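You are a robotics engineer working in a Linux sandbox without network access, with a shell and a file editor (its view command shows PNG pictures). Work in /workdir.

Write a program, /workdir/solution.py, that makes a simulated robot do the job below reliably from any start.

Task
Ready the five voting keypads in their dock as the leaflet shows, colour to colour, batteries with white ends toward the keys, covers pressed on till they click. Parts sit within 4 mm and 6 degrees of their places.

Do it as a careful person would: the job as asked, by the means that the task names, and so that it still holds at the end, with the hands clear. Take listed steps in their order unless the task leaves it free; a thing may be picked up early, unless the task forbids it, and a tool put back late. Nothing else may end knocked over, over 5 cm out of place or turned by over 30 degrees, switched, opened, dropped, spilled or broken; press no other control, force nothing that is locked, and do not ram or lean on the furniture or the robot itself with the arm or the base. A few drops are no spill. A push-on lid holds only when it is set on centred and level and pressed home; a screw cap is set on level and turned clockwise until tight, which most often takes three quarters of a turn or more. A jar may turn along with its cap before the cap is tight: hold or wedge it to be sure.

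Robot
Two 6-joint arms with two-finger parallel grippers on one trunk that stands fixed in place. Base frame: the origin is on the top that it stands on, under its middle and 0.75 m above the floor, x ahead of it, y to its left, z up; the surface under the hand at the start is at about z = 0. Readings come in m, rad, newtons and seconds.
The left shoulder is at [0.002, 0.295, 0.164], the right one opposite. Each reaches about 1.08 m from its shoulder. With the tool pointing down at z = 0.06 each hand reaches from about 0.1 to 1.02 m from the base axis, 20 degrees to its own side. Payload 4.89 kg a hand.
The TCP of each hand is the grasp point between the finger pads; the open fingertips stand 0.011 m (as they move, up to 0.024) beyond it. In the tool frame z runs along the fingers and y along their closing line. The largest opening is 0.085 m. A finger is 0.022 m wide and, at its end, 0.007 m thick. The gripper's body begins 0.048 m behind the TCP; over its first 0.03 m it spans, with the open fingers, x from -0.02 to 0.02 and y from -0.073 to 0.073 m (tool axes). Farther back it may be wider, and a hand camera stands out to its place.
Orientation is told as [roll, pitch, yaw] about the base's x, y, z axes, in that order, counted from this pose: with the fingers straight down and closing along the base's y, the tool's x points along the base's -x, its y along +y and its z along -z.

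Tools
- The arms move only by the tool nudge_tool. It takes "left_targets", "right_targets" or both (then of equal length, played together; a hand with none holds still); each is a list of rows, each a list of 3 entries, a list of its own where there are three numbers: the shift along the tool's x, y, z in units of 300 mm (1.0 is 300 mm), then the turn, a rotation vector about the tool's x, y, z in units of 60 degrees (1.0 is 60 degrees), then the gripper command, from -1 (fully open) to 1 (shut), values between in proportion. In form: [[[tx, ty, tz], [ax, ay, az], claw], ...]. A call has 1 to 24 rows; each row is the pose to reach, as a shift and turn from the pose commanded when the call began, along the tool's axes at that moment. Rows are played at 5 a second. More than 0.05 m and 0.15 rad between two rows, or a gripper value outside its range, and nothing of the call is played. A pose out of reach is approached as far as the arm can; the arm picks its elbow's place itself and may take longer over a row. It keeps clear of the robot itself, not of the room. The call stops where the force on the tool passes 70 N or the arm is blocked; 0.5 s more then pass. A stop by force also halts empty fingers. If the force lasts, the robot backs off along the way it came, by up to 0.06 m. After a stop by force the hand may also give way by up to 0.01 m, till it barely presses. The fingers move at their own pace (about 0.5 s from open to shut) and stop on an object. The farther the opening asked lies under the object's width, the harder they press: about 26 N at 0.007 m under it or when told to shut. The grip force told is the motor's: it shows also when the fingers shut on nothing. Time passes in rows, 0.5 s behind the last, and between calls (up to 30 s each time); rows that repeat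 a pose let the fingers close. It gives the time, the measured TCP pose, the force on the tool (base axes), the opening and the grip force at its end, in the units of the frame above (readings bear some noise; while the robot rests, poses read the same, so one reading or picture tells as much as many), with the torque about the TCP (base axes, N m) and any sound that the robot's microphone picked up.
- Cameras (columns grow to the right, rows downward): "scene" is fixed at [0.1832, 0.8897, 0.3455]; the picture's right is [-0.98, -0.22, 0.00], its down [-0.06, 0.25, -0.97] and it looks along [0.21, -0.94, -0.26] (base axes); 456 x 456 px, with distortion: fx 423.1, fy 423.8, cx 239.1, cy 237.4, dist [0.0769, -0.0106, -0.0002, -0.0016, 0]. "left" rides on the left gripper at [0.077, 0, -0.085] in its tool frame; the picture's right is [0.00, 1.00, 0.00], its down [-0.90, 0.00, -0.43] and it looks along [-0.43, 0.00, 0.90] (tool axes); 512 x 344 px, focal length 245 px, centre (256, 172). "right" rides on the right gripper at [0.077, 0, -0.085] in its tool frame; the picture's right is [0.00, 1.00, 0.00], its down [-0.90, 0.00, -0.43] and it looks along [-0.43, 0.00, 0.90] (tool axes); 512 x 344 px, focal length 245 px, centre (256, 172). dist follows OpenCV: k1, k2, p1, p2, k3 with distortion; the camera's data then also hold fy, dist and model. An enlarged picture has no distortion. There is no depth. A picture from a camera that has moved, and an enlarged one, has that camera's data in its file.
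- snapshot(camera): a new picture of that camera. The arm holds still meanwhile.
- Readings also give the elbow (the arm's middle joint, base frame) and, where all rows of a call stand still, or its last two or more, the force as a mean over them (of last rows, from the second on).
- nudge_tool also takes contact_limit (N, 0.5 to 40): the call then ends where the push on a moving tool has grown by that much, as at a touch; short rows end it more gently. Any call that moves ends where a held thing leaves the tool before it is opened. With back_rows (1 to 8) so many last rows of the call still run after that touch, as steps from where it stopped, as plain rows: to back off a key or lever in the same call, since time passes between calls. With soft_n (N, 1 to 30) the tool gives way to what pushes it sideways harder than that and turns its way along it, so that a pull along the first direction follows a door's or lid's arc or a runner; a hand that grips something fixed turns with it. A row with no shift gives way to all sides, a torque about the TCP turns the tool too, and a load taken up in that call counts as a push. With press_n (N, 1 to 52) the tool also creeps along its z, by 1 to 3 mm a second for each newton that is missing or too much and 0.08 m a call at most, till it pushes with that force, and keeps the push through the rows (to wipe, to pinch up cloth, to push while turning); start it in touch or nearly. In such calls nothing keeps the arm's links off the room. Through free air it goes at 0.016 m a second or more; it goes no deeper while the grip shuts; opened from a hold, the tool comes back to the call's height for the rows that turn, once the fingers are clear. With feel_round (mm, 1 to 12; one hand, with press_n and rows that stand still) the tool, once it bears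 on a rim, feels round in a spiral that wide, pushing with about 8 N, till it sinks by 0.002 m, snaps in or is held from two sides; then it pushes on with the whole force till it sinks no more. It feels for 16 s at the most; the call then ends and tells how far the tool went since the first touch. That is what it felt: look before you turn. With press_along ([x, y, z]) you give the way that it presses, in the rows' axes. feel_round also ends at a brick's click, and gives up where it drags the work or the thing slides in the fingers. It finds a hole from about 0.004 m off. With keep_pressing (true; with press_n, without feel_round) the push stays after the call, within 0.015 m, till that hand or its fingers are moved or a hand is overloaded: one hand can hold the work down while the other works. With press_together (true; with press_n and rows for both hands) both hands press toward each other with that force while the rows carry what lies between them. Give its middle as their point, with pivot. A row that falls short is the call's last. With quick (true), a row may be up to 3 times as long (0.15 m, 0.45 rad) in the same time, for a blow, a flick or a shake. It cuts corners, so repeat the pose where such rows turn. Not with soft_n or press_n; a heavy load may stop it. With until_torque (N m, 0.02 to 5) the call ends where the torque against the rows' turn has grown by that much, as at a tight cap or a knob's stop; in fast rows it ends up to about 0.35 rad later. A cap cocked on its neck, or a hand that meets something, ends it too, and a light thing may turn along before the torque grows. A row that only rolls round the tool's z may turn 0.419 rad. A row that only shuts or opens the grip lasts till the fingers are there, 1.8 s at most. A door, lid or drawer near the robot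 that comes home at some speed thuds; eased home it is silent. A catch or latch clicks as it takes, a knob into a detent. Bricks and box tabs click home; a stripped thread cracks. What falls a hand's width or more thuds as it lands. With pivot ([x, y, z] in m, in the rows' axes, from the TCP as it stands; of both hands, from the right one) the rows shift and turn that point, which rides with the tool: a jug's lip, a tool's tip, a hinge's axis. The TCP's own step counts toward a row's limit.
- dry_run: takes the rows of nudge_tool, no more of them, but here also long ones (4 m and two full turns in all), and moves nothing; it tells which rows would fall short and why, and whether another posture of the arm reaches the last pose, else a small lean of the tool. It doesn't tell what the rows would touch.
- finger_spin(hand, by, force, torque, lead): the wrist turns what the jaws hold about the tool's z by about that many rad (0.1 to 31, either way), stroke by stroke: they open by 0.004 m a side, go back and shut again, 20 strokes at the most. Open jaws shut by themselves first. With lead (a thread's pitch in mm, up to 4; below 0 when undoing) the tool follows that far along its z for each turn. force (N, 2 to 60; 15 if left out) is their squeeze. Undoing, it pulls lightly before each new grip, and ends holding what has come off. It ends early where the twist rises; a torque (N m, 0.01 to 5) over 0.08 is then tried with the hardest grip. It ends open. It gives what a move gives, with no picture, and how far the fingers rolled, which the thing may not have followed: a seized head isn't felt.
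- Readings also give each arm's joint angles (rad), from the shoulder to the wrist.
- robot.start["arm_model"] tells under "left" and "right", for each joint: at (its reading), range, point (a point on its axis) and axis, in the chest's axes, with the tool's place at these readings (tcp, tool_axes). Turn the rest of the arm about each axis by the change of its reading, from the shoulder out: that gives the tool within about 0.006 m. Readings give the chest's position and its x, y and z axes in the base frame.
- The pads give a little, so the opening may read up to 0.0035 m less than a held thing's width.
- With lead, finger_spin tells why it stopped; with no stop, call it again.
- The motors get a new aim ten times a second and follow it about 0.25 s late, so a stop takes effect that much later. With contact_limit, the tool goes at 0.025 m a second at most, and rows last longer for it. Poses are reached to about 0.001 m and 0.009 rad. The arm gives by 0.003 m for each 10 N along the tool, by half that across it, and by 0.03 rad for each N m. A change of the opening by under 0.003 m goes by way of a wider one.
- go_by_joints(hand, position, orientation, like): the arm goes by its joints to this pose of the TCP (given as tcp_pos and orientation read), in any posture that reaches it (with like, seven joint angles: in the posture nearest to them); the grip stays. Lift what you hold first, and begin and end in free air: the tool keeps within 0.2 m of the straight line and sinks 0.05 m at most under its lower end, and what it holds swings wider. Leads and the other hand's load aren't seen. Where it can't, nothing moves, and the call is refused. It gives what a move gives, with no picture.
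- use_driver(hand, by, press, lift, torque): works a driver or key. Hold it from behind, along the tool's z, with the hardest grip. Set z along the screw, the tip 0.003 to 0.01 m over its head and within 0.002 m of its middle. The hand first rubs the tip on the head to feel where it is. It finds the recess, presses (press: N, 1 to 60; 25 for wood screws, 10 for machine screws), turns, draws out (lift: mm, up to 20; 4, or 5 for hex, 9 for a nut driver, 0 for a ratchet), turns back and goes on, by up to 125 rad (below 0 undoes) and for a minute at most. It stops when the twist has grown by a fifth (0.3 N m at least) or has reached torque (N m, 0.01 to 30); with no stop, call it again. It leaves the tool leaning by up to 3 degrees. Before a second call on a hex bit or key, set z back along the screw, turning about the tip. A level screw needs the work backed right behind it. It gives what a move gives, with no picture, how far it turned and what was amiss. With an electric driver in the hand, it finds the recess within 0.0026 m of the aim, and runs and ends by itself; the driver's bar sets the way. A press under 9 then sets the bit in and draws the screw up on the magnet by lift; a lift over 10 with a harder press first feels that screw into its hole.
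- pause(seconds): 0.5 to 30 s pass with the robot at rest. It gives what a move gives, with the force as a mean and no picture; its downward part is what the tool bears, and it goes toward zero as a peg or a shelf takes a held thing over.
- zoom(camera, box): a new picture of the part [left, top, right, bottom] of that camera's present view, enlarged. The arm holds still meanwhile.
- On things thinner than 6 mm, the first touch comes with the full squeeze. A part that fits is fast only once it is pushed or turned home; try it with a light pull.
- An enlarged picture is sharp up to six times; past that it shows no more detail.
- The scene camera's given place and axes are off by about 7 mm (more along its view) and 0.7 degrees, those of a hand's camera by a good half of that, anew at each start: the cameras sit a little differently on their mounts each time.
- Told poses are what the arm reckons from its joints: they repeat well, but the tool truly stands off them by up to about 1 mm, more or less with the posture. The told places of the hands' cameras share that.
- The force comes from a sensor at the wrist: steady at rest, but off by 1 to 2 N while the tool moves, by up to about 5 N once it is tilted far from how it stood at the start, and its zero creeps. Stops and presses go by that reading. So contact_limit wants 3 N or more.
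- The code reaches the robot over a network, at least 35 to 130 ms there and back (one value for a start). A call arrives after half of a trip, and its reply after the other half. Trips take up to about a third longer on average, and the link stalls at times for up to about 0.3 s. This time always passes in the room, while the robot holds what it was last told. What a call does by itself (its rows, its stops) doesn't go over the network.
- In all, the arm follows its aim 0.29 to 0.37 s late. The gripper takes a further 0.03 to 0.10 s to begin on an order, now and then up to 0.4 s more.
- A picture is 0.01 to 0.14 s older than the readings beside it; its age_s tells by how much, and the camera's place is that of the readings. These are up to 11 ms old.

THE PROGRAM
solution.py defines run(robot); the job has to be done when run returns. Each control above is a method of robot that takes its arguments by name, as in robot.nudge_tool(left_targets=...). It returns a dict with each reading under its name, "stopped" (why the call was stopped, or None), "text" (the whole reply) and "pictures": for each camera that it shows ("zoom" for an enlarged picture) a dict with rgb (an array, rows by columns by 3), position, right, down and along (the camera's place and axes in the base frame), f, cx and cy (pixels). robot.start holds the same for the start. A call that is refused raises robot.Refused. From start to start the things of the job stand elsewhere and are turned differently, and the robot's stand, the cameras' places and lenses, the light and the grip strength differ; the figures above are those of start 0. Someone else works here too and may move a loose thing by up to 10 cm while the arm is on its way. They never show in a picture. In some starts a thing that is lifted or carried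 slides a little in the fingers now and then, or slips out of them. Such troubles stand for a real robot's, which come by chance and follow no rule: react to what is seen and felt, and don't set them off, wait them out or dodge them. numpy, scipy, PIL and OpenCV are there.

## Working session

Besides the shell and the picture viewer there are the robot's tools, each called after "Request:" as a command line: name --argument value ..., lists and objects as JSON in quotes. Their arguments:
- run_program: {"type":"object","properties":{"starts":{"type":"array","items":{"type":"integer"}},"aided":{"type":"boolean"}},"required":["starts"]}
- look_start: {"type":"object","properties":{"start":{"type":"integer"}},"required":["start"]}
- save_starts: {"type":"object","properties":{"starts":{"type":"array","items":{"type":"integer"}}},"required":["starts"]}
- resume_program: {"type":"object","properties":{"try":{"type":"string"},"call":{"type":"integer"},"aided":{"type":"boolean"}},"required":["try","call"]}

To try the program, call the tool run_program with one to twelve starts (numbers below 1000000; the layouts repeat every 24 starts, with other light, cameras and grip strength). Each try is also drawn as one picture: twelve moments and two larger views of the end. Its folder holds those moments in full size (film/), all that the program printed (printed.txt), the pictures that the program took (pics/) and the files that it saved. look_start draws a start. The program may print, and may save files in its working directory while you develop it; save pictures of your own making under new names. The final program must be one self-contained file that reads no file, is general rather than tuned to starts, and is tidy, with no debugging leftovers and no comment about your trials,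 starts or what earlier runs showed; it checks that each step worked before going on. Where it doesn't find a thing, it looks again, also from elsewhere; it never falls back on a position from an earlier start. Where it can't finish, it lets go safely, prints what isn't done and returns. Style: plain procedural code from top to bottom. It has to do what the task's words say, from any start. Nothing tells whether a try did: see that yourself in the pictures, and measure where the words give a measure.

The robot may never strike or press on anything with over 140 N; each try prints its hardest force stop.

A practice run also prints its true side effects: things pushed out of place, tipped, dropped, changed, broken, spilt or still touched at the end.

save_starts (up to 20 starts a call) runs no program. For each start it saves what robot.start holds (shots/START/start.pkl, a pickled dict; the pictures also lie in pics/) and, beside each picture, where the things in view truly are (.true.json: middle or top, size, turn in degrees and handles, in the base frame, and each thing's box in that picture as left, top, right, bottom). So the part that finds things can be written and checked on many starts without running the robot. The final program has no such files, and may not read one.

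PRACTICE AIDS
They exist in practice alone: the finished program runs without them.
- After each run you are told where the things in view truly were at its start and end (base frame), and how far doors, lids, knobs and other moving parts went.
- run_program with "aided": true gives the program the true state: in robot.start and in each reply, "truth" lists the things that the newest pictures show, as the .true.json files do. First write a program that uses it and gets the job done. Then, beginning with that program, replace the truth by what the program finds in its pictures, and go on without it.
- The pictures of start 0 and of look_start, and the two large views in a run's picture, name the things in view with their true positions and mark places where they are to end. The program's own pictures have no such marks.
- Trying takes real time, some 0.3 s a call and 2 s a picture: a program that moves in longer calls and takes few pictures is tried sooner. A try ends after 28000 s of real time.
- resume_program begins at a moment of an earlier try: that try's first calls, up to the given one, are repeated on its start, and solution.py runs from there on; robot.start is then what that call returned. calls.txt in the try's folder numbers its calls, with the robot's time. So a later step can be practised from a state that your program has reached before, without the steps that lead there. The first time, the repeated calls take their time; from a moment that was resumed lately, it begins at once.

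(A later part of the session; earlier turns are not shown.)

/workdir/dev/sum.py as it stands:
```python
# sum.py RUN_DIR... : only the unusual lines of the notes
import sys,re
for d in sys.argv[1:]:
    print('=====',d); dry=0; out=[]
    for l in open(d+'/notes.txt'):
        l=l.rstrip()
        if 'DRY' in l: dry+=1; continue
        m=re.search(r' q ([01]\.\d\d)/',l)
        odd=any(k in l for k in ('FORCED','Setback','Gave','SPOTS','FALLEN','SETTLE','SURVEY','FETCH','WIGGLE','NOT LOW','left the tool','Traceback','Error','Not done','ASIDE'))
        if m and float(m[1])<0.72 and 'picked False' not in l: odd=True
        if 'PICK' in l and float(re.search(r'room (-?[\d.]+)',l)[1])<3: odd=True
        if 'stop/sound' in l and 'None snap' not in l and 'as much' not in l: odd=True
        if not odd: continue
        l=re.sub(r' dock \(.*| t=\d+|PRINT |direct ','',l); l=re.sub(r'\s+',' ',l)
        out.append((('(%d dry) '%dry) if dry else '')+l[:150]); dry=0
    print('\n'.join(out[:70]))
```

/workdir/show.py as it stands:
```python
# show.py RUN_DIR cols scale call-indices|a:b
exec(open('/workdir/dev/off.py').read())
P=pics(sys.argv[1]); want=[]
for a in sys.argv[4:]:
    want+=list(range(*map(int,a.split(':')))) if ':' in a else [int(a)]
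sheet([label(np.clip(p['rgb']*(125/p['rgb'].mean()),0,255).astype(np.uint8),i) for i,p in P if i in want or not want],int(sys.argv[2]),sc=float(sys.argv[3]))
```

Request:
run_program --starts '[130,132,135,136,138,139,142,122,134,123,127,128]'

```text
start 130: the program ran to its end; ended at 738 s after 440 calls; force stops 0; side effects: none; picture: runs/020_start130/film.png
truly, at the start (base frame, m): keypad dock middle [0.34, 0.07, 0.009], turned -90.0 degrees; voting keypad middle [0.584, 0.113, 0.013], turned 90.0 degrees; voting keypad middle [0.146, 0.211, 0.013], turned -126.0 degrees; voting keypad middle [0.481, 0.331, 0.021], turned -88.0 degrees; voting keypad middle [0.326, 0.368, 0.021], turned -92.0 degrees; voting keypad middle [0.398, 0.366, 0.021], turned -92.0 degrees; battery middle [0.169, -0.017, 0.007], turned 17.0 degrees; battery middle [0.266, -0.179, 0.016], turned -124.0 degrees; battery cover middle [0.171, -0.083, 0.005], turned 10.0 degrees; battery middle [0.498, -0.321, 0.015], turned 108.0 degrees; battery middle [0.586, -0.084, 0.007], turned 16.0 degrees; battery cover middle [0.549, -0.453, 0.005], turned 169.0 degrees; battery middle [0.652, -0.237, 0.007], turned -40.0 degrees; battery middle [0.166, 0.044, 0.007], turned 49.0 degrees; battery cover middle [0.273, -0.276, 0.013], turned 71.0 degrees; battery middle [0.274, -0.407, 0.007], turned 150.0 degrees
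truly, at the end (base frame, m): keypad dock middle [0.34, 0.07, 0.009], turned -90.0 degrees; voting keypad middle [0.348, 0.218, 0.021], turned 0.0 degrees; voting keypad middle [0.348, 0.144, 0.021], turned 0.0 degrees; voting keypad middle [0.348, 0.069, 0.021], turned 0.0 degrees; voting keypad middle [0.348, -0.005, 0.021], turned 0.0 degrees; voting keypad middle [0.348, -0.078, 0.021], turned 0.0 degrees; battery middle [0.314, 0.06, 0.02], turned 0.0 degrees; battery cover middle [0.314, 0.218, 0.029], turned 0.0 degrees; battery middle [0.314, -0.014, 0.02], turned 0.0 degrees; battery middle [0.314, 0.005, 0.02], turned 0.0 degrees; battery cover middle [0.314, 0.144, 0.029], turned 0.0 degrees; battery middle [0.314, 0.134, 0.02], turned 0.0 degrees; battery cover middle [0.314, 0.069, 0.029], turned 0.0 degrees; battery cover middle [0.314, -0.005, 0.029], turned -180.0 degrees; battery middle [0.314, 0.153, 0.02], turned 0.0 degrees; battery middle [0.314, 0.079, 0.02], turned 1.0 degrees
All five keypads are ready in their dock.
real 1240 s, calls 440

start 132: the program ran to its end; ended at 686 s after 488 calls; force stops 0; side effects: none; picture: runs/020_start132/film.png
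truly, at the start (base frame, m): keypad dock middle [0.29, 0.12, 0.009], turned -90.0 degrees; voting keypad middle [0.43, 0.415, 0.021], turned -90.0 degrees; voting keypad middle [0.146, 0.24, 0.013], turned 79.0 degrees; voting keypad middle [0.502, 0.415, 0.021], turned -90.0 degrees; voting keypad middle [0.465, 0.226, 0.013], turned 43.0 degrees; voting keypad middle [0.358, 0.415, 0.021], turned -90.0 degrees; battery middle [0.269, -0.166, 0.015], turned 176.0 degrees; battery middle [0.274, -0.243, 0.015], turned 92.0 degrees; battery cover middle [0.164, -0.164, 0.011], turned -103.0 degrees; battery middle [0.342, -0.441, 0.007], turned -143.0 degrees; battery middle [0.417, -0.082, 0.012], turned 87.0 degrees; battery cover middle [0.597, -0.125, 0.005], turned 172.0 degrees; battery middle [0.463, 0.007, 0.007], turned -112.0 degrees; battery middle [0.137, 0.085, 0.007], turned 93.0 degrees; battery cover middle [0.391, -0.257, 0.013], turned 36.0 degrees; battery middle [0.612, -0.305, 0.007], turned -135.0 degrees
truly, at the end (base frame, m): keypad dock middle [0.29, 0.12, 0.009], turned -90.0 degrees; voting keypad middle [0.298, 0.268, 0.021], turned 0.0 degrees; voting keypad middle [0.298, 0.194, 0.021], turned 0.0 degrees; voting keypad middle [0.298, 0.12, 0.021], turned 0.0 degrees; voting keypad middle [0.298, 0.046, 0.021], turned 0.0 degrees; voting keypad middle [0.298, -0.027, 0.021], turned 0.0 degrees; battery middle [0.264, 0.036, 0.02], turned 0.0 degrees; battery cover middle [0.264, 0.268, 0.029], turned 180.0 degrees; battery middle [0.264, 0.13, 0.02], turned 0.0 degrees; battery cover middle [0.264, 0.194, 0.029], turned 0.0 degrees; battery middle [0.264, 0.203, 0.02], turned 0.0 degrees; battery middle [0.264, 0.055, 0.02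], turned 0.0 degrees; battery cover middle [0.264, 0.12, 0.029], turned 0.0 degrees; battery middle [0.264, -0.018, 0.02], turned 1.0 degrees; battery cover middle [0.264, 0.046, 0.029], turned 0.0 degrees; battery middle [0.264, 0.258, 0.02], turned 0.0 degrees
All five keypads are ready in their dock.
real 1107 s, calls 488

start 135: the program ran to its end; ended at 726 s after 483 calls; force stops 0; side effects: none; picture: runs/020_start135/film.png
truly, at the start (base frame, m): keypad dock middle [0.34, -0.03, 0.009], turned -90.0 degrees; voting keypad middle [0.541, 0.244, 0.021], turned -74.0 degrees; voting keypad middle [0.146, 0.256, 0.013], turned 74.0 degrees; voting keypad middle [0.516, -0.047, 0.013], turned 160.0 degrees; voting keypad middle [0.334, 0.272, 0.021], turned -91.0 degrees; voting keypad middle [0.406, 0.271, 0.021], turned -91.0 degrees; battery middle [0.234, -0.315, 0.015], turned -161.0 degrees; battery middle [0.294, -0.423, 0.015], turned -92.0 degrees; battery cover middle [0.498, -0.19, 0.005], turned -149.0 degrees; battery middle [0.172, -0.22, 0.007], turned -74.0 degrees; battery middle [0.517, -0.34, 0.015], turned 101.0 degrees; battery cover middle [0.529, -0.412, 0.013], turned -179.0 degrees; battery middle [0.543, -0.59, 0.007], turned -84.0 degrees; battery middle [0.169, -0.032, 0.007], turned -34.0 degrees; battery cover middle [0.645, -0.438, 0.005], turned 0.0 degrees; battery middle [0.545, -0.523, 0.007], turned 17.0 degrees
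truly, at the end (base frame, m): keypad dock middle [0.34, -0.03, 0.009], turned -90.0 degrees; voting keypad middle [0.348, 0.117, 0.021], turned 0.0 degrees; voting keypad middle [0.348, 0.044, 0.021], turned 0.0 degrees; voting keypad middle [0.348, -0.03, 0.021], turned 0.0 degrees; voting keypad middle [0.347, -0.105, 0.021], turned 0.0 degrees; voting keypad middle [0.348, -0.178, 0.021], turned 0.0 degrees; battery cover middle [0.314, 0.117, 0.029], turned 180.0 degrees; battery middle [0.313, -0.114, 0.02], turned 0.0 degrees; battery middle [0.314, 0.108, 0.02], turned 1.0 degrees; battery cover middle [0.314, 0.044, 0.029], turned 180.0 degrees; battery cover middle [0.314, -0.03, 0.029], turned -1.0 degrees; battery cover middle [0.313, -0.105, 0.029], turned 0.0 degrees; battery middle [0.314, -0.02, 0.02], turned -1.0 degrees; battery middle [0.313, -0.095, 0.02], turned 0.0 degrees; battery cover middle [0.314, -0.178, 0.029], turned 0.0 degrees; battery board middle [0.408, -0.36, 0.006], turned -90.0 degrees
All five keypads are ready in their dock.
real 1151 s, calls 483

start 136: the program ran to its end; ended at 815 s after 505 calls; force stops 0; side effects: none; picture: runs/020_start136/film.png
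truly, at the start (base frame, m): keypad dock middle [0.34, 0.07, 0.009], turned -90.0 degrees; voting keypad middle [0.489, 0.361, 0.021], turned -91.0 degrees; voting keypad middle [0.14, 0.178, 0.013], turned -7.0 degrees; voting keypad middle [0.561, 0.36, 0.021], turned -91.0 degrees; voting keypad middle [0.345, 0.364, 0.021], turned -91.0 degrees; voting keypad middle [0.52, 0.105, 0.013], turned 124.0 degrees; battery middle [0.401, -0.175, 0.015], turned 177.0 degrees; battery middle [0.616, -0.317, 0.007], turned -81.0 degrees; battery cover middle [0.12, 0.003, 0.005], turned 98.0 degrees; battery middle [0.398, -0.396, 0.011], turned 79.0 degrees; battery middle [0.443, -0.147, 0.015], turned 157.0 degrees; battery cover middle [0.661, -0.235, 0.005], turned 68.0 degrees; battery middle [0.535, -0.064, 0.007], turned -74.0 degrees; battery middle [0.459, -0.462, 0.007], turned -157.0 degrees; battery cover middle [0.208, -0.26, 0.011], turned 152.0 degrees; battery middle [0.544, -0.178, 0.015], turned 16.0 degrees
truly, at the end (base frame, m): keypad dock middle [0.34, 0.07, 0.009], turned -90.0 degrees; voting keypad middle [0.348, 0.218, 0.021], turned 0.0 degrees; voting keypad middle [0.348, 0.144, 0.021], turned 0.0 degrees; voting keypad middle [0.348, 0.069, 0.021], turned 0.0 degrees; voting keypad middle [0.348, -0.004, 0.021], turned 0.0 degrees; voting keypad middle [0.348, -0.078, 0.021], turned 0.0 degrees; battery middle [0.314, 0.005, 0.02], turned 0.0 degrees; battery cover middle [0.314, 0.218, 0.029], turned 0.0 degrees; battery middle [0.314, 0.079, 0.02], turned 0.0 degrees; battery cover middle [0.314, 0.144, 0.029], turned 0.0 degrees; battery middle [0.314, 0.228, 0.02], turned 0.0 degrees; battery cover middle [0.314, 0.069, 0.029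], turned 0.0 degrees; battery middle [0.314, 0.209, 0.02], turned 0.0 degrees; battery cover middle [0.314, -0.004, 0.029], turned 0.0 degrees; battery middle [0.314, -0.069, 0.02], turned 0.0 degrees; battery cover middle [0.314, -0.078, 0.029], turned 180.0 degrees
Setback: the battery slipped out.
Setback: the left arm was held up.
Setback: the battery does not go in.
Setback: the battery was not gripped.
All five keypads are ready in their dock.
real 1317 s, calls 505

start 138: the program ran to its end; ended at 795 s after 552 calls; force stops 0; side effects: none; picture: runs/020_start138/film.png
truly, at the start (base frame, m): keypad dock middle [0.34, 0.067, 0.009], turned -91.0 degrees; voting keypad middle [0.489, 0.372, 0.021], turned -89.0 degrees; voting keypad middle [0.518, 0.109, 0.013], turned -39.0 degrees; voting keypad middle [0.346, 0.368, 0.021], turned -89.0 degrees; voting keypad middle [0.12, 0.195, 0.013], turned -18.0 degrees; battery middle [0.473, -0.276, 0.016], turned 75.0 degrees; battery cover middle [0.336, -0.334, 0.013], turned -90.0 degrees; battery middle [0.36, -0.194, 0.015], turned -24.0 degrees; battery middle [0.435, -0.432, 0.007], turned 85.0 degrees; battery cover middle [0.537, -0.336, 0.013], turned -98.0 degrees; battery middle [0.343, -0.24, 0.017], turned -61.0 degrees; battery middle [0.5, -0.233, 0.015], turned 57.0 degrees; battery cover middle [0.275, -0.183, 0.013], turned -180.0 degrees; battery middle [0.299, -0.458, 0.007], turned 74.0 degrees; battery middle [0.499, -0.069, 0.007], turned -145.0 degrees; battery cover middle [0.63, -0.473, 0.005], turned -70.0 degrees
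truly, at the end (base frame, m): keypad dock middle [0.34, 0.067, 0.009], turned -91.0 degrees; voting keypad middle [0.351, 0.215, 0.021], turned -1.0 degrees; voting keypad middle [0.348, 0.067, 0.021], turned -1.0 degrees; voting keypad middle [0.346, -0.007, 0.021], turned -1.0 degrees; voting keypad middle [0.345, -0.081, 0.021], turned -1.0 degrees; battery middle [0.317, 0.206, 0.02], turned -1.0 degrees; battery middle [0.315, 0.132, 0.02], turned -1.0 degrees; battery cover middle [0.314, 0.067, 0.029], turned 179.0 degrees; battery middle [0.311, -0.09, 0.02], turned -1.0 degrees; battery middle [0.315, 0.151, 0.02], turned -1.0 degrees; battery cover middle [0.312, -0.006, 0.029], turned 179.0 degrees; battery middle [0.313, 0.004, 0.02], turned -1.0 degrees; battery middle [0.311, -0.071, 0.02], turned -1.0 degrees; battery cover middle [0.311, -0.081, 0.029], turned -1.0 degrees; battery board middle [0.408, -0.26, 0.006], turned -90.0 degrees; keypad leaflet middle [0.738, 0.039, 0.133], turned -80.0 degrees
Setback: the orange keypad slipped out.
Setback: the right arm was held up.
Setback: the battery slipped out.
Setback: the right arm was held up.
All five keypads are ready in their dock.
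real 1256 s, calls 552

start 139: the program ran to its end; ended at 689 s after 454 calls; force stops 0; side effects: none; picture: runs/020_start139/film.png
truly, at the start (base frame, m): keypad dock middle [0.316, 0.113, 0.009], turned -90.0 degrees; voting keypad middle [0.48, 0.415, 0.021], turned -90.0 degrees; voting keypad middle [0.297, 0.429, 0.021], turned -138.0 degrees; voting keypad middle [0.552, 0.415, 0.021], turned -90.0 degrees; voting keypad middle [0.487, 0.225, 0.013], turned -107.0 degrees; voting keypad middle [0.408, 0.415, 0.021], turned -90.0 degrees; battery middle [0.234, -0.312, 0.015], turned -16.0 degrees; battery middle [0.412, -0.297, 0.015], turned -156.0 degrees; battery cover middle [0.336, -0.284, 0.013], turned -90.0 degrees; battery middle [0.148, -0.058, 0.007], turned -69.0 degrees; battery middle [0.493, -0.103, 0.015], turned 8.0 degrees; battery cover middle [0.659, -0.401, 0.005], turned 30.0 degrees; battery middle [0.477, 0.053, 0.007], turned 21.0 degrees; battery middle [0.178, -0.114, 0.007], turned 54.0 degrees; battery cover middle [0.643, -0.259, 0.005], turned -110.0 degrees; battery middle [0.454, -0.434, 0.007], turned -170.0 degrees
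truly, at the end (base frame, m): keypad dock middle [0.316, 0.113, 0.009], turned -90.0 degrees; voting keypad middle [0.322, 0.261, 0.021], turned 0.0 degrees; voting keypad middle [0.323, 0.187, 0.021], turned 0.0 degrees; voting keypad middle [0.323, 0.113, 0.021], turned 0.0 degrees; voting keypad middle [0.323, 0.038, 0.021], turned 0.0 degrees; voting keypad middle [0.324, -0.035, 0.021], turned 0.0 degrees; battery cover middle [0.288, 0.26, 0.029], turned 180.0 degrees; battery middle [0.289, 0.103, 0.02], turned 0.0 degrees; battery cover middle [0.289, 0.187, 0.029], turned 0.0 degrees; battery middle [0.289, 0.122, 0.02], turned 1.0 degrees; battery cover middle [0.289, 0.113, 0.029], turned -180.0 degrees; battery cover middle [0.289, 0.038, 0.029], turned 0.0 degrees; battery cover middle [0.29, -0.035, 0.029], turned 0.0 degrees; keypad board middle [0.408, 0.415, 0.004], turned -90.0 degrees; battery board middle [0.408, -0.21, 0.006], turned -90.0 degrees
All five keypads are ready in their dock.
real 1136 s, calls 454

start 142: the program ran to its end; ended at 812 s after 506 calls; force stops 0; side effects: none; picture: runs/020_start142/film.png
truly, at the start (base frame, m): keypad dock middle [0.319, 0.116, 0.009], turned -91.0 degrees; voting keypad middle [0.52, 0.276, 0.013], turned -171.0 degrees; voting keypad middle [0.556, 0.388, 0.021], turned 14.0 degrees; voting keypad middle [0.334, 0.417, 0.021], turned -89.0 degrees; voting keypad middle [0.406, 0.418, 0.021], turned -89.0 degrees; battery middle [0.508, 0.126, 0.007], turned -58.0 degrees; battery middle [0.479, -0.2, 0.017], turned -71.0 degrees; battery cover middle [0.4, -0.119, 0.013], turned -160.0 degrees; battery middle [0.658, -0.142, 0.007], turned -17.0 degrees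; battery middle [0.624, -0.207, 0.007], turned 72.0 degrees; battery cover middle [0.552, -0.284, 0.013], turned -90.0 degrees; battery middle [0.506, 0.064, 0.007], turned 5.0 degrees; battery middle [0.186, -0.108, 0.007], turned 41.0 degrees; battery cover middle [0.638, -0.36, 0.005], turned -77.0 degrees; battery middle [0.517, -0.018, 0.007], turned -175.0 degrees; battery middle [0.222, -0.346, 0.007], turned 161.0 degrees
truly, at the end (base frame, m): keypad dock middle [0.319, 0.116, 0.009], turned -91.0 degrees; voting keypad middle [0.329, 0.264, 0.021], turned -1.0 degrees; voting keypad middle [0.328, 0.191, 0.021], turned -1.0 degrees; voting keypad middle [0.326, 0.117, 0.021], turned -1.0 degrees; voting keypad middle [0.325, 0.043, 0.021], turned -1.0 degrees; voting keypad middle [0.324, -0.032, 0.021], turned -1.0 degrees; battery middle [0.294, 0.182, 0.02], turned -1.0 degrees; battery cover middle [0.295, 0.265, 0.029], turned 179.0 degrees; battery middle [0.29, -0.041, 0.02], turned 0.0 degrees; battery middle [0.29, -0.022, 0.02], turned 0.0 degrees; battery cover middle [0.294, 0.191, 0.029], turned 179.0 degrees; battery cover middle [0.292, 0.117, 0.029], turned -1.0 degrees; battery middle [0.291, 0.052, 0.02], turned -1.0 degrees; battery cover middle [0.291, 0.043, 0.029], turned 179.0 degrees; battery cover middle [0.29, -0.031, 0.029], turned 179.0 degrees; battery board middle [0.408, -0.21, 0.006], turned -90.0 degrees
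Setback: the blue keypad was not gripped.
Setback: the battery is not where it was.
All five keypads are ready in their dock.
real 1293 s, calls 506

start 122: the program ran to its end; ended at 746 s after 468 calls; force stops 0; side effects: none; picture: runs/020_start122/film.png
truly, at the start (base frame, m): keypad dock middle [0.34, 0.07, 0.009], turned -90.0 degrees; voting keypad middle [0.483, 0.225, 0.017], turned 89.0 degrees; voting keypad middle [0.141, 0.154, 0.013], turned -4.0 degrees; voting keypad middle [0.552, 0.365, 0.021], turned -90.0 degrees; voting keypad middle [0.194, 0.355, 0.018], turned -153.0 degrees; voting keypad middle [0.408, 0.365, 0.021], turned -90.0 degrees; battery middle [0.185, 0.036, 0.007], turned 5.0 degrees; battery middle [0.556, -0.041, 0.007], turned -30.0 degrees; battery cover middle [0.177, -0.071, 0.005], turned -169.0 degrees; battery middle [0.544, -0.318, 0.015], turned 105.0 degrees; battery middle [0.547, 0.125, 0.007], turned -48.0 degrees; battery cover middle [0.655, -0.174, 0.005], turned -60.0 degrees; battery middle [0.316, -0.294, 0.015], turned 48.0 degrees; battery middle [0.494, -0.045, 0.007], turned -104.0 degrees; battery cover middle [0.408, -0.334, 0.013], turned -90.0 degrees; battery middle [0.38, -0.42, 0.007], turned -14.0 degrees
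truly, at the end (base frame, m): keypad dock middle [0.34, 0.07, 0.009], turned -90.0 degrees; voting keypad middle [0.348, 0.218, 0.021], turned 0.0 degrees; voting keypad middle [0.348, 0.144, 0.021], turned 0.0 degrees; voting keypad middle [0.348, 0.07, 0.021], turned 0.0 degrees; voting keypad middle [0.348, -0.004, 0.021], turned 0.0 degrees; voting keypad middle [0.348, -0.078, 0.021], turned 0.0 degrees; battery middle [0.314, 0.079, 0.02], turned -1.0 degrees; battery cover middle [0.314, 0.218, 0.029], turned 180.0 degrees; battery middle [0.314, 0.153, 0.02], turned 0.0 degrees; battery cover middle [0.314, 0.144, 0.029], turned -180.0 degrees; battery middle [0.314, 0.227, 0.02], turned -1.0 degrees; battery cover middle [0.314, 0.07, 0.029], turned 180.0 degrees; battery middle [0.314, 0.134, 0.02], turned 0.0 degrees; battery cover middle [0.314, -0.004, 0.029], turned -180.0 degrees; battery middle [0.314, -0.087, 0.02], turned 0.0 degrees; battery middle [0.314, -0.068, 0.02], turned 0.0 degrees
Setback: the yellow keypad was not gripped.
All five keypads are ready in their dock.
real 1194 s, calls 468

start 134: the program ran to its end; ended at 732 s after 462 calls; force stops 0; side effects: none; picture: runs/020_start134/film.png
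truly, at the start (base frame, m): keypad dock middle [0.275, 0.085, 0.009], turned 149.0 degrees; voting keypad middle [0.476, 0.369, 0.021], turned -92.0 degrees; voting keypad middle [0.224, 0.42, 0.021], turned 58.0 degrees; voting keypad middle [0.548, 0.367, 0.021], turned -92.0 degrees; voting keypad middle [0.332, 0.373, 0.021], turned -92.0 degrees; voting keypad middle [0.404, 0.371, 0.021], turned -92.0 degrees; battery middle [0.397, -0.253, 0.015], turned -169.0 degrees; battery middle [0.224, -0.084, 0.007], turned 44.0 degrees; battery cover middle [0.231, -0.346, 0.013], turned -170.0 degrees; battery middle [0.561, 0.158, 0.007], turned -75.0 degrees; battery middle [0.654, -0.334, 0.007], turned 25.0 degrees; battery cover middle [0.485, -0.334, 0.013], turned 97.0 degrees; battery middle [0.223, -0.206, 0.013], turned 12.0 degrees; battery middle [0.169, -0.272, 0.007], turned 130.0 degrees; battery cover middle [0.374, -0.482, 0.005], turned -105.0 degrees; battery middle [0.462, -0.43, 0.007], turned -175.0 degrees
truly, at the end (base frame, m): keypad dock middle [0.275, 0.085, 0.009], turned 149.0 degrees; voting keypad middle [0.399, 0.003, 0.021], turned -121.0 degrees; voting keypad middle [0.335, 0.041, 0.021], turned -121.0 degrees; voting keypad middle [0.272, 0.079, 0.021], turned -121.0 degrees; voting keypad middle [0.208, 0.117, 0.021], turned -121.0 degrees; voting keypad middle [0.145, 0.154, 0.021], turned -121.0 degrees; battery middle [0.281, 0.113, 0.02], turned -121.0 degrees; battery cover middle [0.416, 0.032, 0.029], turned 59.0 degrees; battery middle [0.297, 0.104, 0.02], turned -121.0 degrees; battery cover middle [0.353, 0.07, 0.029], turned -121.0 degrees; battery cover middle [0.289, 0.109, 0.029], turned 59.0 degrees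; battery cover middle [0.226, 0.146, 0.029], turned -121.0 degrees; battery cover middle [0.162, 0.184, 0.029], turned 59.0 degrees; keypad board middle [0.404, 0.371, 0.004], turned -92.0 degrees; battery board middle [0.408, -0.26, 0.006], turned -90.0 degrees
All five keypads are ready in their dock.
real 1190 s, calls 462

start 123: the program ran to its end; ended at 737 s after 457 calls; force stops 0; side effects: none; picture: runs/020_start123/film.png
truly, at the start (base frame, m): keypad dock middle [0.34, 0.07, 0.009], turned -90.0 degrees; voting keypad middle [0.525, 0.097, 0.013], turned -126.0 degrees; voting keypad middle [0.145, 0.244, 0.013], turned 84.0 degrees; voting keypad middle [0.534, 0.301, 0.022], turned -82.0 degrees; voting keypad middle [0.319, 0.368, 0.021], turned -88.0 degrees; voting keypad middle [0.391, 0.371, 0.021], turned -88.0 degrees; battery middle [0.578, -0.117, 0.007], turned -155.0 degrees; battery middle [0.189, 0.09, 0.007], turned -77.0 degrees; battery cover middle [0.336, -0.334, 0.013], turned -90.0 degrees; battery middle [0.655, -0.177, 0.007], turned -170.0 degrees; battery middle [0.443, -0.181, 0.015], turned -157.0 degrees; battery cover middle [0.557, -0.188, 0.013], turned -108.0 degrees; battery middle [0.583, -0.039, 0.007], turned -161.0 degrees; battery middle [0.475, -0.28, 0.015], turned 101.0 degrees; battery cover middle [0.408, -0.334, 0.013], turned -90.0 degrees; battery middle [0.359, -0.21, 0.015], turned -1.0 degrees
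truly, at the end (base frame, m): keypad dock middle [0.34, 0.07, 0.009], turned -90.0 degrees; voting keypad middle [0.348, 0.218, 0.021], turned 0.0 degrees; voting keypad middle [0.348, 0.144, 0.021], turned 0.0 degrees; voting keypad middle [0.347, 0.07, 0.021], turned 0.0 degrees; voting keypad middle [0.348, -0.004, 0.021], turned 0.0 degrees; voting keypad middle [0.348, -0.078, 0.021], turned 0.0 degrees; battery middle [0.314, 0.005, 0.02], turned 0.0 degrees; battery cover middle [0.314, 0.218, 0.029], turned 180.0 degrees; battery middle [0.314, 0.134, 0.02], turned 0.0 degrees; battery cover middle [0.314, 0.144, 0.029], turned -180.0 degrees; battery middle [0.314, -0.087, 0.02], turned 0.0 degrees; battery middle [0.314, 0.209, 0.02], turned -1.0 degrees; battery cover middle [0.313, 0.069, 0.029], turned -180.0 degrees; battery middle [0.314, -0.068, 0.02], turned 0.0 degrees; battery cover middle [0.314, -0.004, 0.029], turned 180.0 degrees; battery cover middle [0.314, -0.078, 0.029], turned 0.0 degrees
Setback: the battery was not gripped.
All five keypads are ready in their dock.
real 1170 s, calls 457

start 127: the program ran to its end; ended at 710 s after 447 calls; force stops 0; side effects: none; picture: runs/020_start127/film.png
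truly, at the start (base frame, m): keypad dock middle [0.344, 0.084, 0.009], turned -90.0 degrees; voting keypad middle [0.48, 0.365, 0.021], turned -90.0 degrees; voting keypad middle [0.12, 0.157, 0.013], turned -78.0 degrees; voting keypad middle [0.552, 0.365, 0.021], turned -90.0 degrees; voting keypad middle [0.525, 0.114, 0.013], turned -115.0 degrees; voting keypad middle [0.408, 0.365, 0.021], turned -90.0 degrees; battery middle [0.528, 0.0, 0.007], turned 40.0 degrees; battery middle [0.097, -0.24, 0.007], turned -72.0 degrees; battery cover middle [0.498, -0.451, 0.005], turned -81.0 degrees; battery middle [0.128, -0.171, 0.007], turned -176.0 degrees; battery middle [0.644, -0.163, 0.007], turned 6.0 degrees; battery cover middle [0.332, -0.484, 0.005], turned -88.0 degrees; battery middle [0.293, -0.349, 0.015], turned 15.0 degrees; battery middle [0.237, -0.164, 0.015], turned -81.0 degrees; battery cover middle [0.65, -0.243, 0.005], turned -11.0 degrees; battery middle [0.351, -0.308, 0.015], turned 6.0 degrees
truly, at the end (base frame, m): keypad dock middle [0.344, 0.084, 0.009], turned -90.0 degrees; voting keypad middle [0.351, 0.232, 0.021], turned 0.0 degrees; voting keypad middle [0.351, 0.158, 0.021], turned 0.0 degrees; voting keypad middle [0.351, 0.084, 0.021], turned 0.0 degrees; voting keypad middle [0.352, 0.01, 0.021], turned 0.0 degrees; voting keypad middle [0.352, -0.064, 0.021], turned 0.0 degrees; battery middle [0.318, -0.055, 0.02], turned 1.0 degrees; battery cover middle [0.317, 0.232, 0.029], turned -180.0 degrees; battery cover middle [0.317, 0.158, 0.029], turned -180.0 degrees; battery middle [0.318, 0.0, 0.02], turned 0.0 degrees; battery cover middle [0.317, 0.084, 0.029], turned -180.0 degrees; battery cover middle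 [0.318, 0.01, 0.029], turned 0.0 degrees; battery middle [0.318, 0.019, 0.02], turned 0.0 degrees; battery cover middle [0.318, -0.064, 0.029], turned 0.0 degrees; battery board middle [0.408, -0.26, 0.006], turned -90.0 degrees; keypad board middle [0.408, 0.365, 0.004], turned -90.0 degrees
Setback: the battery slipped out.
All five keypads are ready in their dock.
real 1159 s, calls 447

start 128: the program ran to its end; ended at 741 s after 482 calls; force stops 0; side effects: none; picture: runs/020_start128/film.png
truly, at the start (base frame, m): keypad dock middle [0.343, 0.024, 0.009], turned -90.0 degrees; voting keypad middle [0.48, 0.315, 0.021], turned -90.0 degrees; voting keypad middle [0.296, 0.375, 0.021], turned -156.0 degrees; voting keypad middle [0.592, 0.319, 0.02], turned -42.0 degrees; voting keypad middle [0.159, 0.204, 0.013], turned 108.0 degrees; voting keypad middle [0.408, 0.315, 0.021], turned -90.0 degrees; battery middle [0.165, -0.033, 0.007], turned -37.0 degrees; battery middle [0.1, -0.293, 0.007], turned 143.0 degrees; battery cover middle [0.185, -0.238, 0.005], turned 136.0 degrees; battery middle [0.493, 0.093, 0.007], turned 126.0 degrees; battery middle [0.552, -0.043, 0.007], turned -89.0 degrees; battery cover middle [0.484, -0.446, 0.011], turned -116.0 degrees; battery middle [0.518, -0.355, 0.015], turned -122.0 degrees; battery middle [0.558, -0.121, 0.007], turned -121.0 degrees; battery middle [0.601, -0.492, 0.007], turned 5.0 degrees; battery middle [0.174, -0.156, 0.007], turned 173.0 degrees
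truly, at the end (base frame, m): keypad dock middle [0.343, 0.024, 0.009], turned -90.0 degrees; voting keypad middle [0.35, 0.171, 0.021], turned 0.0 degrees; voting keypad middle [0.35, 0.098, 0.021], turned 0.0 degrees; voting keypad middle [0.35, 0.024, 0.021], turned 0.0 degrees; voting keypad middle [0.351, -0.051, 0.021], turned 0.0 degrees; voting keypad middle [0.351, -0.125, 0.021], turned 0.0 degrees; battery cover middle [0.316, 0.171, 0.029], turned 0.0 degrees; battery middle [0.316, 0.107, 0.02], turned 0.0 degrees; battery middle [0.316, 0.033, 0.02], turned 0.0 degrees; battery cover middle [0.316, 0.098, 0.029], turned -179.0 degrees; battery middle [0.317, -0.061, 0.02], turned 0.0 degrees; battery middle [0.317, -0.042, 0.02], turned 0.0 degrees; battery cover middle [0.316, 0.024, 0.029], turned 0.0 degrees; battery cover middle [0.317, -0.051, 0.029], turned -180.0 degrees; battery middle [0.316, 0.014, 0.02], turned 0.0 degrees; battery middle [0.316, 0.089, 0.02], turned 0.0 degrees
All five keypads are ready in their dock.
real 1210 s, calls 482
```

```bash
cd /workdir; python3 dev/sum.py runs/020_start*
```

```text
===== runs/020_start122
[83] Setback: the yellow keypad was not gripped.
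[86] SPOTS keypad yellow [[ 81.63 209.17 20. ]]
[92] FALLEN keypad yellow ('(70.7 213.5 0.1|0.3 0.1 -3.4)', '0.94') q 0.94/60
[142] PICK blue keypad -> ('blue', 0) right cost 8.4 room 7.0 FETCH (195.7 355.1 5.1|1.5 3.8 -152.9) grip (7.5 0.0 35.7|180.0 22.9 180.0)
(1 dry) [146] PICK blue keypad -> ('blue', 0) right cost 10.2 room 7.0 FETCH (195.7 355.1 5.1|1.5 3.8 -152.9) grip (7.5 0.0 35.7|180.0 -22.9 -0.0)
(1 dry) [148] PICK blue keypad -> ('blue', 0) right cost 12.2 room 7.0 FETCH (195.7 355.1 5.1|1.5 3.8 -152.9) grip (17.5 0.0 35.7|180.0 22.9 180.0)
(1 dry) [150] PICK blue keypad -> ('blue', 0) right cost 12.5 room 7.0 FETCH (195.7 355.1 5.1|1.5 3.8 -152.9) grip (-20.0 0.0 29.0|180.0 0.0 180.0)
[158] ASIDE
===== runs/020_start123
[225] Setback: the battery was not gripped.
[227] SPOTS battery teal [[ 614.82 34.41 20. ]
[231] FALLEN battery teal ('(618.6 40.5 0.5|-0.0 -0.6 81.4)', '0.98') q 0.98/60
[313] PICK battery -> ('blue', -1) left cost 7.8 room 6.6 FETCH (653.7 -177.2 -0.0|-0.0 -0.0 -170.0) grip (9.8 0.0 28.5|180.0 -11.5 180.0)
[321] ASIDE
[347] PICK battery -> ('orange', -1) left cost 9.0 room 7.0 FETCH fallen (618.6 40.5 0.5|-0.0 -0.6 81.4) grip (0.0 9.5 23.6|180.0 0.0 90.0)
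[354] ASIDE
===== runs/020_start127
[131] WIGGLE 0.0015 [-0.34 -0.13 7.9 ] [-1.6 -0.1 3.3] tipz 21.0
[316] PICK battery -> ('orange', -1) left cost 7.5 room 7.0 FETCH (641.8 -161.6 -0.0|0.0 0.0 6.2) grip (0.0 0.0 23.6|180.0 0.0 -90.0)
[322] ASIDE
[323] stop/sound: stopped in row 7 (left hand): the held thing left the tool; the commanded pose is now the measured one None
[323] Setback: the battery slipped out.
[326] SPOTS battery teal [[ 619. -147. 20.]]
[331] FALLEN battery teal ('(628.8 -149.0 -0.0|-0.0 -2.6 -4.9)', '0.88') q 0.88/60
[331] PICK battery -> ('orange', -1) left cost 7.5 room 4.9 FETCH fallen (628.8 -149.0 -0.0|-0.0 -2.6 -4.9) grip (0.0 0.0 23.6|180.0 0.0 -90.0)
[338] ASIDE
===== runs/020_start128
(1 dry) [317] PICK battery -> ('orange', -1) left cost 10.2 room 7.0 FETCH (101.0 -294.2 -0.0|-0.0 -0.0 142.9) grip (-0.0 -2.8 25.7|-180.0 14.3 -90.0)
[332] ASIDE
(2 dry) [440] PICK green cover -> ('green', 0) right cost 7.9 room 6.8 FETCH (327.5 -433.6 3.1|-15.8 -0.8 177.6) grip (0.0 0.0 22.0|180.0 0.0 -90.0)
[448] ASIDE
===== runs/020_start130
(1 dry) [107] WIGGLE 0.0015 [-0.17 -0.76 8.1 ] [-0.7 0.9 2.4] tipz 20.1
(3 dry) [154] WIGGLE 0.0015 [0.17 0.17 8.4 ] [-0.9 0. 2.8] tipz 19.2
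===== runs/020_start132
[82] WIGGLE 0.0015 [ 0.13 -0.2 8.5 ] [-1.8 0.6 3.6] tipz 21.3
[98] WIGGLE 0.0015 [ 0.27 -0.08 8.4 ] [-1.2 -0.3 4.1] tipz 19.5
[443] PICK blue cover -> ('blue', 0) left cost 8.7 room 7.0 FETCH (193.4 -312.8 5.1|-9.2 -6.6 103.0) grip (2.2 -0.0 25.2|180.0 11.5 -0.0)
(1 dry) [451] PICK blue cover -> ('blue', 0) left cost 9.8 room 7.0 FETCH (193.4 -312.8 5.1|-9.2 -6.6 103.0) grip (12.2 -0.0 25.2|180.0 11.5 -0.0)
[460] ASIDE
===== runs/020_start134
[108] WIGGLE 0.0015 [-0.1 -0.3 8.7] [-1.1 -0.1 3.1] tipz 21.2
===== runs/020_start135
[75] WIGGLE 0.0015 [-0.04 0.17 8.9 ] [-0.8 1.1 3.6] tipz 20.4
(2 dry) [411] PICK blue cover -> ('blue', 0) right cost 8.4 room 7.0 FETCH (197.1 -500.8 -0.2|-0.0 -0.0 121.2) grip (-4.5 0.0 26.1|180.0 22.9 180.0)
[421] ASIDE
===== runs/020_start136
[91] WIGGLE 0.0015 [ 0.16 -0.58 8.5 ] [-0.5 1.4 3.8] tipz 20.8
[234] Setback: the battery slipped out.
[235] stop/sound: stopped in row 1 (left hand): the held thing left the tool; the commanded pose is now the measured one None
[235] Setback: the left arm was held up.
[238] SPOTS battery teal [[ 535.91 -181.18 20. ]
[242] FALLEN battery teal ('(544.0 -179.5 8.1|-0.0 -1.6 17.9)', '1.00') q 1.00/60
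[276] NOT LOWERED
[282] NOT LOWERED
[289] NOT LOWERED
[290] Setback: the battery does not go in.
[293] ASIDE
[327] Setback: the battery was not gripped.
[329] SPOTS battery teal [[ 466.39 -457.6 20. ]
[333] FALLEN battery teal ('(458.8 -460.9 -0.1|0.1 0.3 -157.0)', '0.98') q 0.98/60
[465] PICK red cover -> ('red', 0) left cost 7.5 room 7.0 FETCH (119.1 5.0 -0.4|-0.0 0.1 98.3) grip (0.0 0.0 20.2|180.0 0.0 -90.0)
[475] ASIDE
===== runs/020_start138
(1 dry) [127] WIGGLE 0.0015 [ 0.28 -0.06 8.4 ] [-1.1 0. 2.8] tipz 21.5
[137] Setback: the orange keypad slipped out.
[139] stop/sound: stopped in row 1 (right hand): the held thing left the tool; the commanded pose is now the measured one None
[139] Setback: the right arm was held up.
[144] SPOTS keypad orange [[104.3 187.57 20. ]
[150] FALLEN keypad orange ('(113.8 189.5 0.2|0.1 0.0 -5.1)', '0.98') q 0.98/60
(1 dry) [287] Setback: the battery slipped out.
[288] stop/sound: stopped in row 1 (right hand): the held thing left the tool; the commanded pose is now the measured one None
[288] Setback: the right arm was held up.
[291] SPOTS battery teal [[ 341. -237. 20.]]
[295] FALLEN battery teal ('(342.1 -241.1 7.8|0.0 -0.0 -90.5)', '1.00') q 1.00/60
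(9 dry) [365] PICK battery -> ('orange', -1) right cost 10.2 room 7.0 FETCH (299.1 -458.6 -0.0|0.0 -0.1 74.0) grip (2.8 0.0 28.5|180.0 -11.5 180.0)
(1 dry) [367] PICK battery -> ('orange', -1) right cost 10.2 room 7.0 FETCH (299.1 -458.6 -0.0|0.0 -0.1 74.0) grip (-2.8 0.0 28.5|180.0 11.5 180.0)
(1 dry) [369] PICK battery -> ('orange', -1) right cost 10.5 room 7.0 FETCH (299.1 -458.6 -0.0|0.0 -0.1 74.0) grip (0.0 0.0 23.6|180.0 0.0 -90.0)
(1 dry) [373] PICK battery -> ('orange', -1) right cost 10.5 room 7.0 FETCH (299.1 -458.6 -0.0|0.0 -0.1 74.0) grip (-2.8 0.0 28.5|180.0 -11.5 -0.0)
(1 dry) [375] PICK battery -> ('orange', -1) right cost 10.5 room 7.0 FETCH (299.1 -458.6 -0.0|0.0 -0.1 74.0) grip (2.8 -0.0 28.5|180.0 11.5 -0.0)
(1 dry) [377] PICK battery -> ('orange', -1) right cost 10.8 room 7.0 FETCH (299.1 -458.6 -0.0|0.0 -0.1 74.0) grip (9.8 0.0 28.5|180.0 -11.5 180.0)
(1 dry) [381] PICK battery -> ('orange', -1) right cost 10.8 room 7.0 FETCH (299.1 -458.6 -0.0|0.0 -0.1 74.0) grip (4.2 0.0 28.5|180.0 11.5 180.0)
(1 dry) [383] PICK battery -> ('orange', -1) right cost 10.8 room 7.0 FETCH (299.1 -458.6 -0.0|0.0 -0.1 74.0) grip (-4.2 0.0 28.5|180.0 -11.5 180.0)
(1 dry) [385] PICK battery -> ('orange', -1) right cost 10.8 room 7.0 FETCH (299.1 -458.6 -0.0|0.0 -0.1 74.0) grip (-9.8 0.0 28.5|180.0 11.5 180.0)
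(1 dry) [387] PICK battery -> ('orange', -1) right cost 10.8 room 7.0 FETCH (299.1 -458.6 -0.0|0.0 -0.1 74.0) grip (0.0 0.0 23.6|180.0 0.0 90.0)
(1 dry) [389] PICK battery -> ('orange', -1) right cost 11.1 room 7.0 FETCH (299.1 -458.6 -0.0|0.0 -0.1 74.0) grip (4.2 0.0 28.5|180.0 -11.5 -0.0)
(1 dry) [391] PICK battery -> ('orange', -1) right cost 11.1 room 7.0 FETCH (299.1 -458.6 -0.0|0.0 -0.1 74.0) grip (9.8 -0.0 28.5|180.0 11.5 -0.0)
(1 dry) [393] PICK battery -> ('orange', -1) right cost 11.1 room 7.0 FETCH (299.1 -458.6 -0.0|0.0 -0.1 74.0) grip (-9.8 0.0 28.5|180.0 -11.5 -0.0)
(1 dry) [395] PICK battery -> ('orange', -1) right cost 11.1 room 7.0 FETCH (299.1 -458.6 -0.0|0.0 -0.1 74.0) grip (-4.2 -0.0 28.5|180.0 11.5 -0.0)
(1 dry) [397] PICK battery -> ('orange', -1) right cost 11.4 room 7.0 FETCH (299.1 -458.6 -0.0|0.0 -0.1 74.0) grip (16.8 0.0 28.5|180.0 -11.5 180.0)
(1 dry) [399] PICK battery -> ('orange', -1) right cost 11.4 room 7.0 FETCH (299.1 -458.6 -0.0|0.0 -0.1 74.0) grip (11.2 0.0 28.5|180.0 11.5 180.0)
(1 dry) [401] PICK battery -> ('orange', -1) right cost 11.4 room 7.0 FETCH (299.1 -458.6 -0.0|0.0 -0.1 74.0) grip (-11.2 0.0 28.5|180.0 -11.5 180.0)
(1 dry) [403] PICK battery -> ('orange', -1) right cost 11.4 room 7.0 FETCH (299.1 -458.6 -0.0|0.0 -0.1 74.0) grip (-16.8 0.0 28.5|180.0 11.5 180.0)
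[411] ASIDE
(1 dry) [525] PICK orange cover -> ('orange', 0) left cost 8.2 room 1.7 (231.2 -342.0 7.2|0.5 -0.5 146.4) grip (19.0 0.0 23.4|180.0 0.0 180.0)
===== runs/020_start139

===== runs/020_start142
[62] SPOTS cover green [[ 635.04 -353.36 20. ]
[67] FALLEN cover green ('(637.7 -360.4 0.2|1.1 0.9 -76.7)', '0.75') q 0.77/30
[89] Setback: the blue keypad was not gripped.
[92] SPOTS keypad blue [[306.91 407.02 20. ]]
[97] FALLEN keypad blue ('(304.1 418.3 7.6|-0.1 0.3 -93.7)', '1.00') q 1.00/60
[116] WIGGLE 0.0015 [ 0.11 -0.14 8.4 ] [-0.9 -0.8 3. ] tipz 20.5
[147] WIGGLE 0.0015 [0.19 0.41 8.8 ] [-1. 0.3 3.5] tipz 20.7
[149] PICK yellow keypad -> ('yellow', 0) right cost 9.6 room 7.0 FETCH (222.8 399.0 7.5|-9.1 2.7 105.9) grip (12.0 -4.2 32.6|168.5 0.0 180.0)
(1 dry) [156] PICK yellow keypad -> ('yellow', 0) right cost 9.9 room 7.0 FETCH (222.8 399.0 7.5|-9.1 2.7 105.9) grip (7.5 0.0 35.7|180.0 22.9 180.0)
[165] ASIDE
[268] Setback: the battery is not where it was.
[270] SPOTS battery teal [[477.89 -7.94 20. ]]
[274] FALLEN battery teal ('(480.9 -1.9 0.1|-0.0 -0.3 59.8)', '0.98') q 1.00/60
[385] PICK battery -> ('orange', -1) left cost 7.8 room 7.0 FETCH (658.3 -142.9 -0.0|0.0 -0.0 -15.9) grip (0.0 -2.5 23.6|180.0 0.0 -90.0)
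[391] ASIDE
```

```bash
cd /workdir; f(){ awk -v a=$2 -v b=$3 '{n=substr($1,2)+0; if($1 ~ /^\[[0-9]+\]$/ && n>=a && n<=b) print}' runs/020_start$1/notes.txt | cut -c1-230; echo; }; f 136 262 335; f 122 76 84; f 142 82 90;  f 123 218 226; f 138 365 376
```

```text
[268]    felt [-1.09 -1.09 -0.86] [-1.5  0.7  0.7] tipz 8.1  
[270]   picked True [-0.45 -1.07  0.1  -0.87 28.25 -4.71] q 1.00/2 w 14.4
[272]   inhand [ -0.18   0.02   0.28   0.   -38.62  -0.33] q 0.97/1
[273]   keypad [-0.08 -0.24 -0.67  0.57 -0.84 -1.46] q 1.00/1
[276]    felt [-0.29  0.65 -2.36] [-0.5  0.2  0.1] tipz 31.7  
[276]   NOT LOWERED
[279]   inhand [-0.27  0.    0.27  0.   14.48 -0.8 ] q 0.97/1
[280]   keypad [-0.32 -0.24 -0.45 -0.7  -1.23 -0.45] q 1.00/1
[282]    felt [-0.34 -0.05 -1.82] [-1.2  0.4  0.3] tipz 31.0  
[282]   NOT LOWERED
[285]   inhand [ 0.09  0.03 -0.1   0.   -5.31 -0.48] q 0.97/1
[286]   keypad [0.21 0.12 0.44 0.34 1.01 0.88] q 1.00/1
[289]    felt [ 0.19  0.4  -2.24] [-0.9  0.5  0.2] tipz 31.5  
[289]   NOT LOWERED
[290] PRINT Setback: the battery does not go in.
[293] REVIEW missing [] dock (340.2 70.5 0.6|0.2 0.2 -0.2)
[293] ASIDE
[297]    felt [-0.2   0.09 -6.14] [-0.9  0.7  0. ] tipz 3.0 touch 
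[300]   aside at [225. 180.   0.]
[300] PICK battery -> ('yellow', -1) right cost 0.0 room 7.0 direct  (591.5 -426.6 -0.0|-0.0 -0.0 128.8) grip (0.0 0.0 26.8|180.0 0.0 180.0) t=495
[306]    felt [ 0.13  0.37 -0.27] [-0.5  0.3  0.1] tipz 3.6  
[308]   picked True [-1.53 -0.78  0.04 -0.    0.51 -1.95] q 1.00/2 w 14.4
[310]   inhand [ -0.32   0.05   0.03   0.   -10.48  -1.44] q 1.00/1
[311]   keypad [-0.11  0.2  -0.12 -0.4  -0.73 -0.32] q 1.00/1
[314]    felt [-0.18  0.26 -0.26] [-0.8  0.6  0.5] tipz 29.3  
[318]    felt [-0.62  0.33 -6.8 ] [0.1 0.2 0.1] tipz 32.0 touch 
[319]    stop/sound: None snap
[319]    press 14 [-0.2   0.39  5.1 ] [-2.6 -2.  13.1] tipz 26.9 snap
[320] PICK battery -> ('green', -1) right cost 0.0 room 7.0 direct  (457.9 -461.8 -0.0|-0.0 -0.0 -158.2) grip (0.0 0.0 26.8|180.0 0.0 180.0) t=527
[325]    felt [ 0.57 -0.06 -2.51] [-0.8  0.6  0.2] tipz 5.8  
[327] PRINT Setback: the battery was not gripped.
[329] REVIEW missing [('battery', 'teal')] dock (340.2 70.5 0.6|0.2 0.2 -0.2)
[329]  SPOTS battery teal [[ 466.39 -457.6    20.  ]
[333]  FALLEN battery teal ('(458.8 -460.9 -0.1|0.1 0.3 -157.0)', '0.98') q 0.98/60
[333] PICK battery -> ('green', -1) right cost 0.0 room 7.0 direct  (615.1 -315.9 -0.0|0.0 -0.0 -81.1) grip (0.0 0.0 26.8|180.0 0.0 180.0) t=550

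[80]    felt [ 0.1  -0.06  1.07] [0.6 0.3 1.1] tipz 15.0  
[83] PRINT Setback: the yellow keypad was not gripped.

[87]    felt [ -0.18   0.27 -10.8 ] [0.  0.2 0.8] tipz 34.1 touch 
[89] PRINT Setback: the blue keypad was not gripped.

[222]    felt [ 0.53 -0.36  0.24] [0.  0.3 0.3] tipz 3.1  
[225] PRINT Setback: the battery was not gripped.

[365]   NO APPROACH right (295.2 -472.2 96.8|-180.0 -0.1 74.0)
[365]   picked False [0. 0. 0. 0. 0. 0.] q 0.92/1 
[365] PICK battery -> ('orange', -1) right cost 10.2 room 7.0 FETCH  (299.1 -458.6 -0.0|0.0 -0.1 74.0) grip (2.8 0.0 28.5|180.0 -11.5 180.0) t=527
[366]   DRY right hand would fall short: row 12, 15 (row 12: the arm would meet the robot's body; short by 0.003 m and 0.0 rad; no clear posture reaches the last 
[367]   NO APPROACH right (303.7 -442.6 97.1|180.0 -11.4 -106.0)
[367]   picked False [0. 0. 0. 0. 0. 0.] q 0.92/1 
[367] PICK battery -> ('orange', -1) right cost 10.2 room 7.0 FETCH  (299.1 -458.6 -0.0|0.0 -0.1 74.0) grip (-2.8 0.0 28.5|180.0 11.5 180.0) t=527
[368]   DRY right hand would fall short: row 17 (row 17: the arm would meet the robot's body; short by 0.006 m and 0.0 rad; no clear posture reaches the last pose
[369]   NO APPROACH right (294.5 -474.9 97.1|180.0 11.5 -106.0)
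[369]   picked False [0. 0. 0. 0. 0. 0.] q 0.92/1 
[369] PICK battery -> ('orange', -1) right cost 10.5 room 7.0 FETCH  (299.1 -458.6 -0.0|0.0 -0.1 74.0) grip (0.0 0.0 23.6|180.0 0.0 -90.0) t=527
[372]   DRY right hand would fall short: row 10, 13 (row 10: the arm would meet the robot's body; short by 0.013 m and 0.0 rad; no clear posture reaches the last 
[373]   NO APPROACH right (299.1 -458.7 93.6|-179.9 0.0 -16.0)
[373]   picked False [0. 0. 0. 0. 0. 0.] q 0.92/1 
[373] PICK battery -> ('orange', -1) right cost 10.5 room 7.0 FETCH  (299.1 -458.6 -0.0|0.0 -0.1 74.0) grip (-2.8 0.0 28.5|180.0 -11.5 -0.0) t=533
[374]   DRY right hand would fall short: row 8 (row 8: the arm would meet the robot's body; short by 0.006 m and 0.0 rad; no clear posture reaches the last pose f
[375]   NO APPROACH right (294.5 -474.9 97.1|-180.0 -11.5 74.0)
[375]   picked False [0. 0. 0. 0. 0. 0.] q 0.92/1 
[375] PICK battery -> ('orange', -1) right cost 10.5 room 7.0 FETCH  (299.1 -458.6 -0.0|0.0 -0.1 74.0) grip (2.8 -0.0 28.5|180.0 11.5 -0.0) t=533
[376]   DRY right hand would fall short: row 5, 8 (row 5: the arm would meet the robot's body; short by 0.003 m and 0.0 rad; no clear posture reaches the last pos
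```

```bash
cd /workdir; python3 show.py runs/020_start136 4 0.8 262:300 320:328
```

```text
(no output)
```

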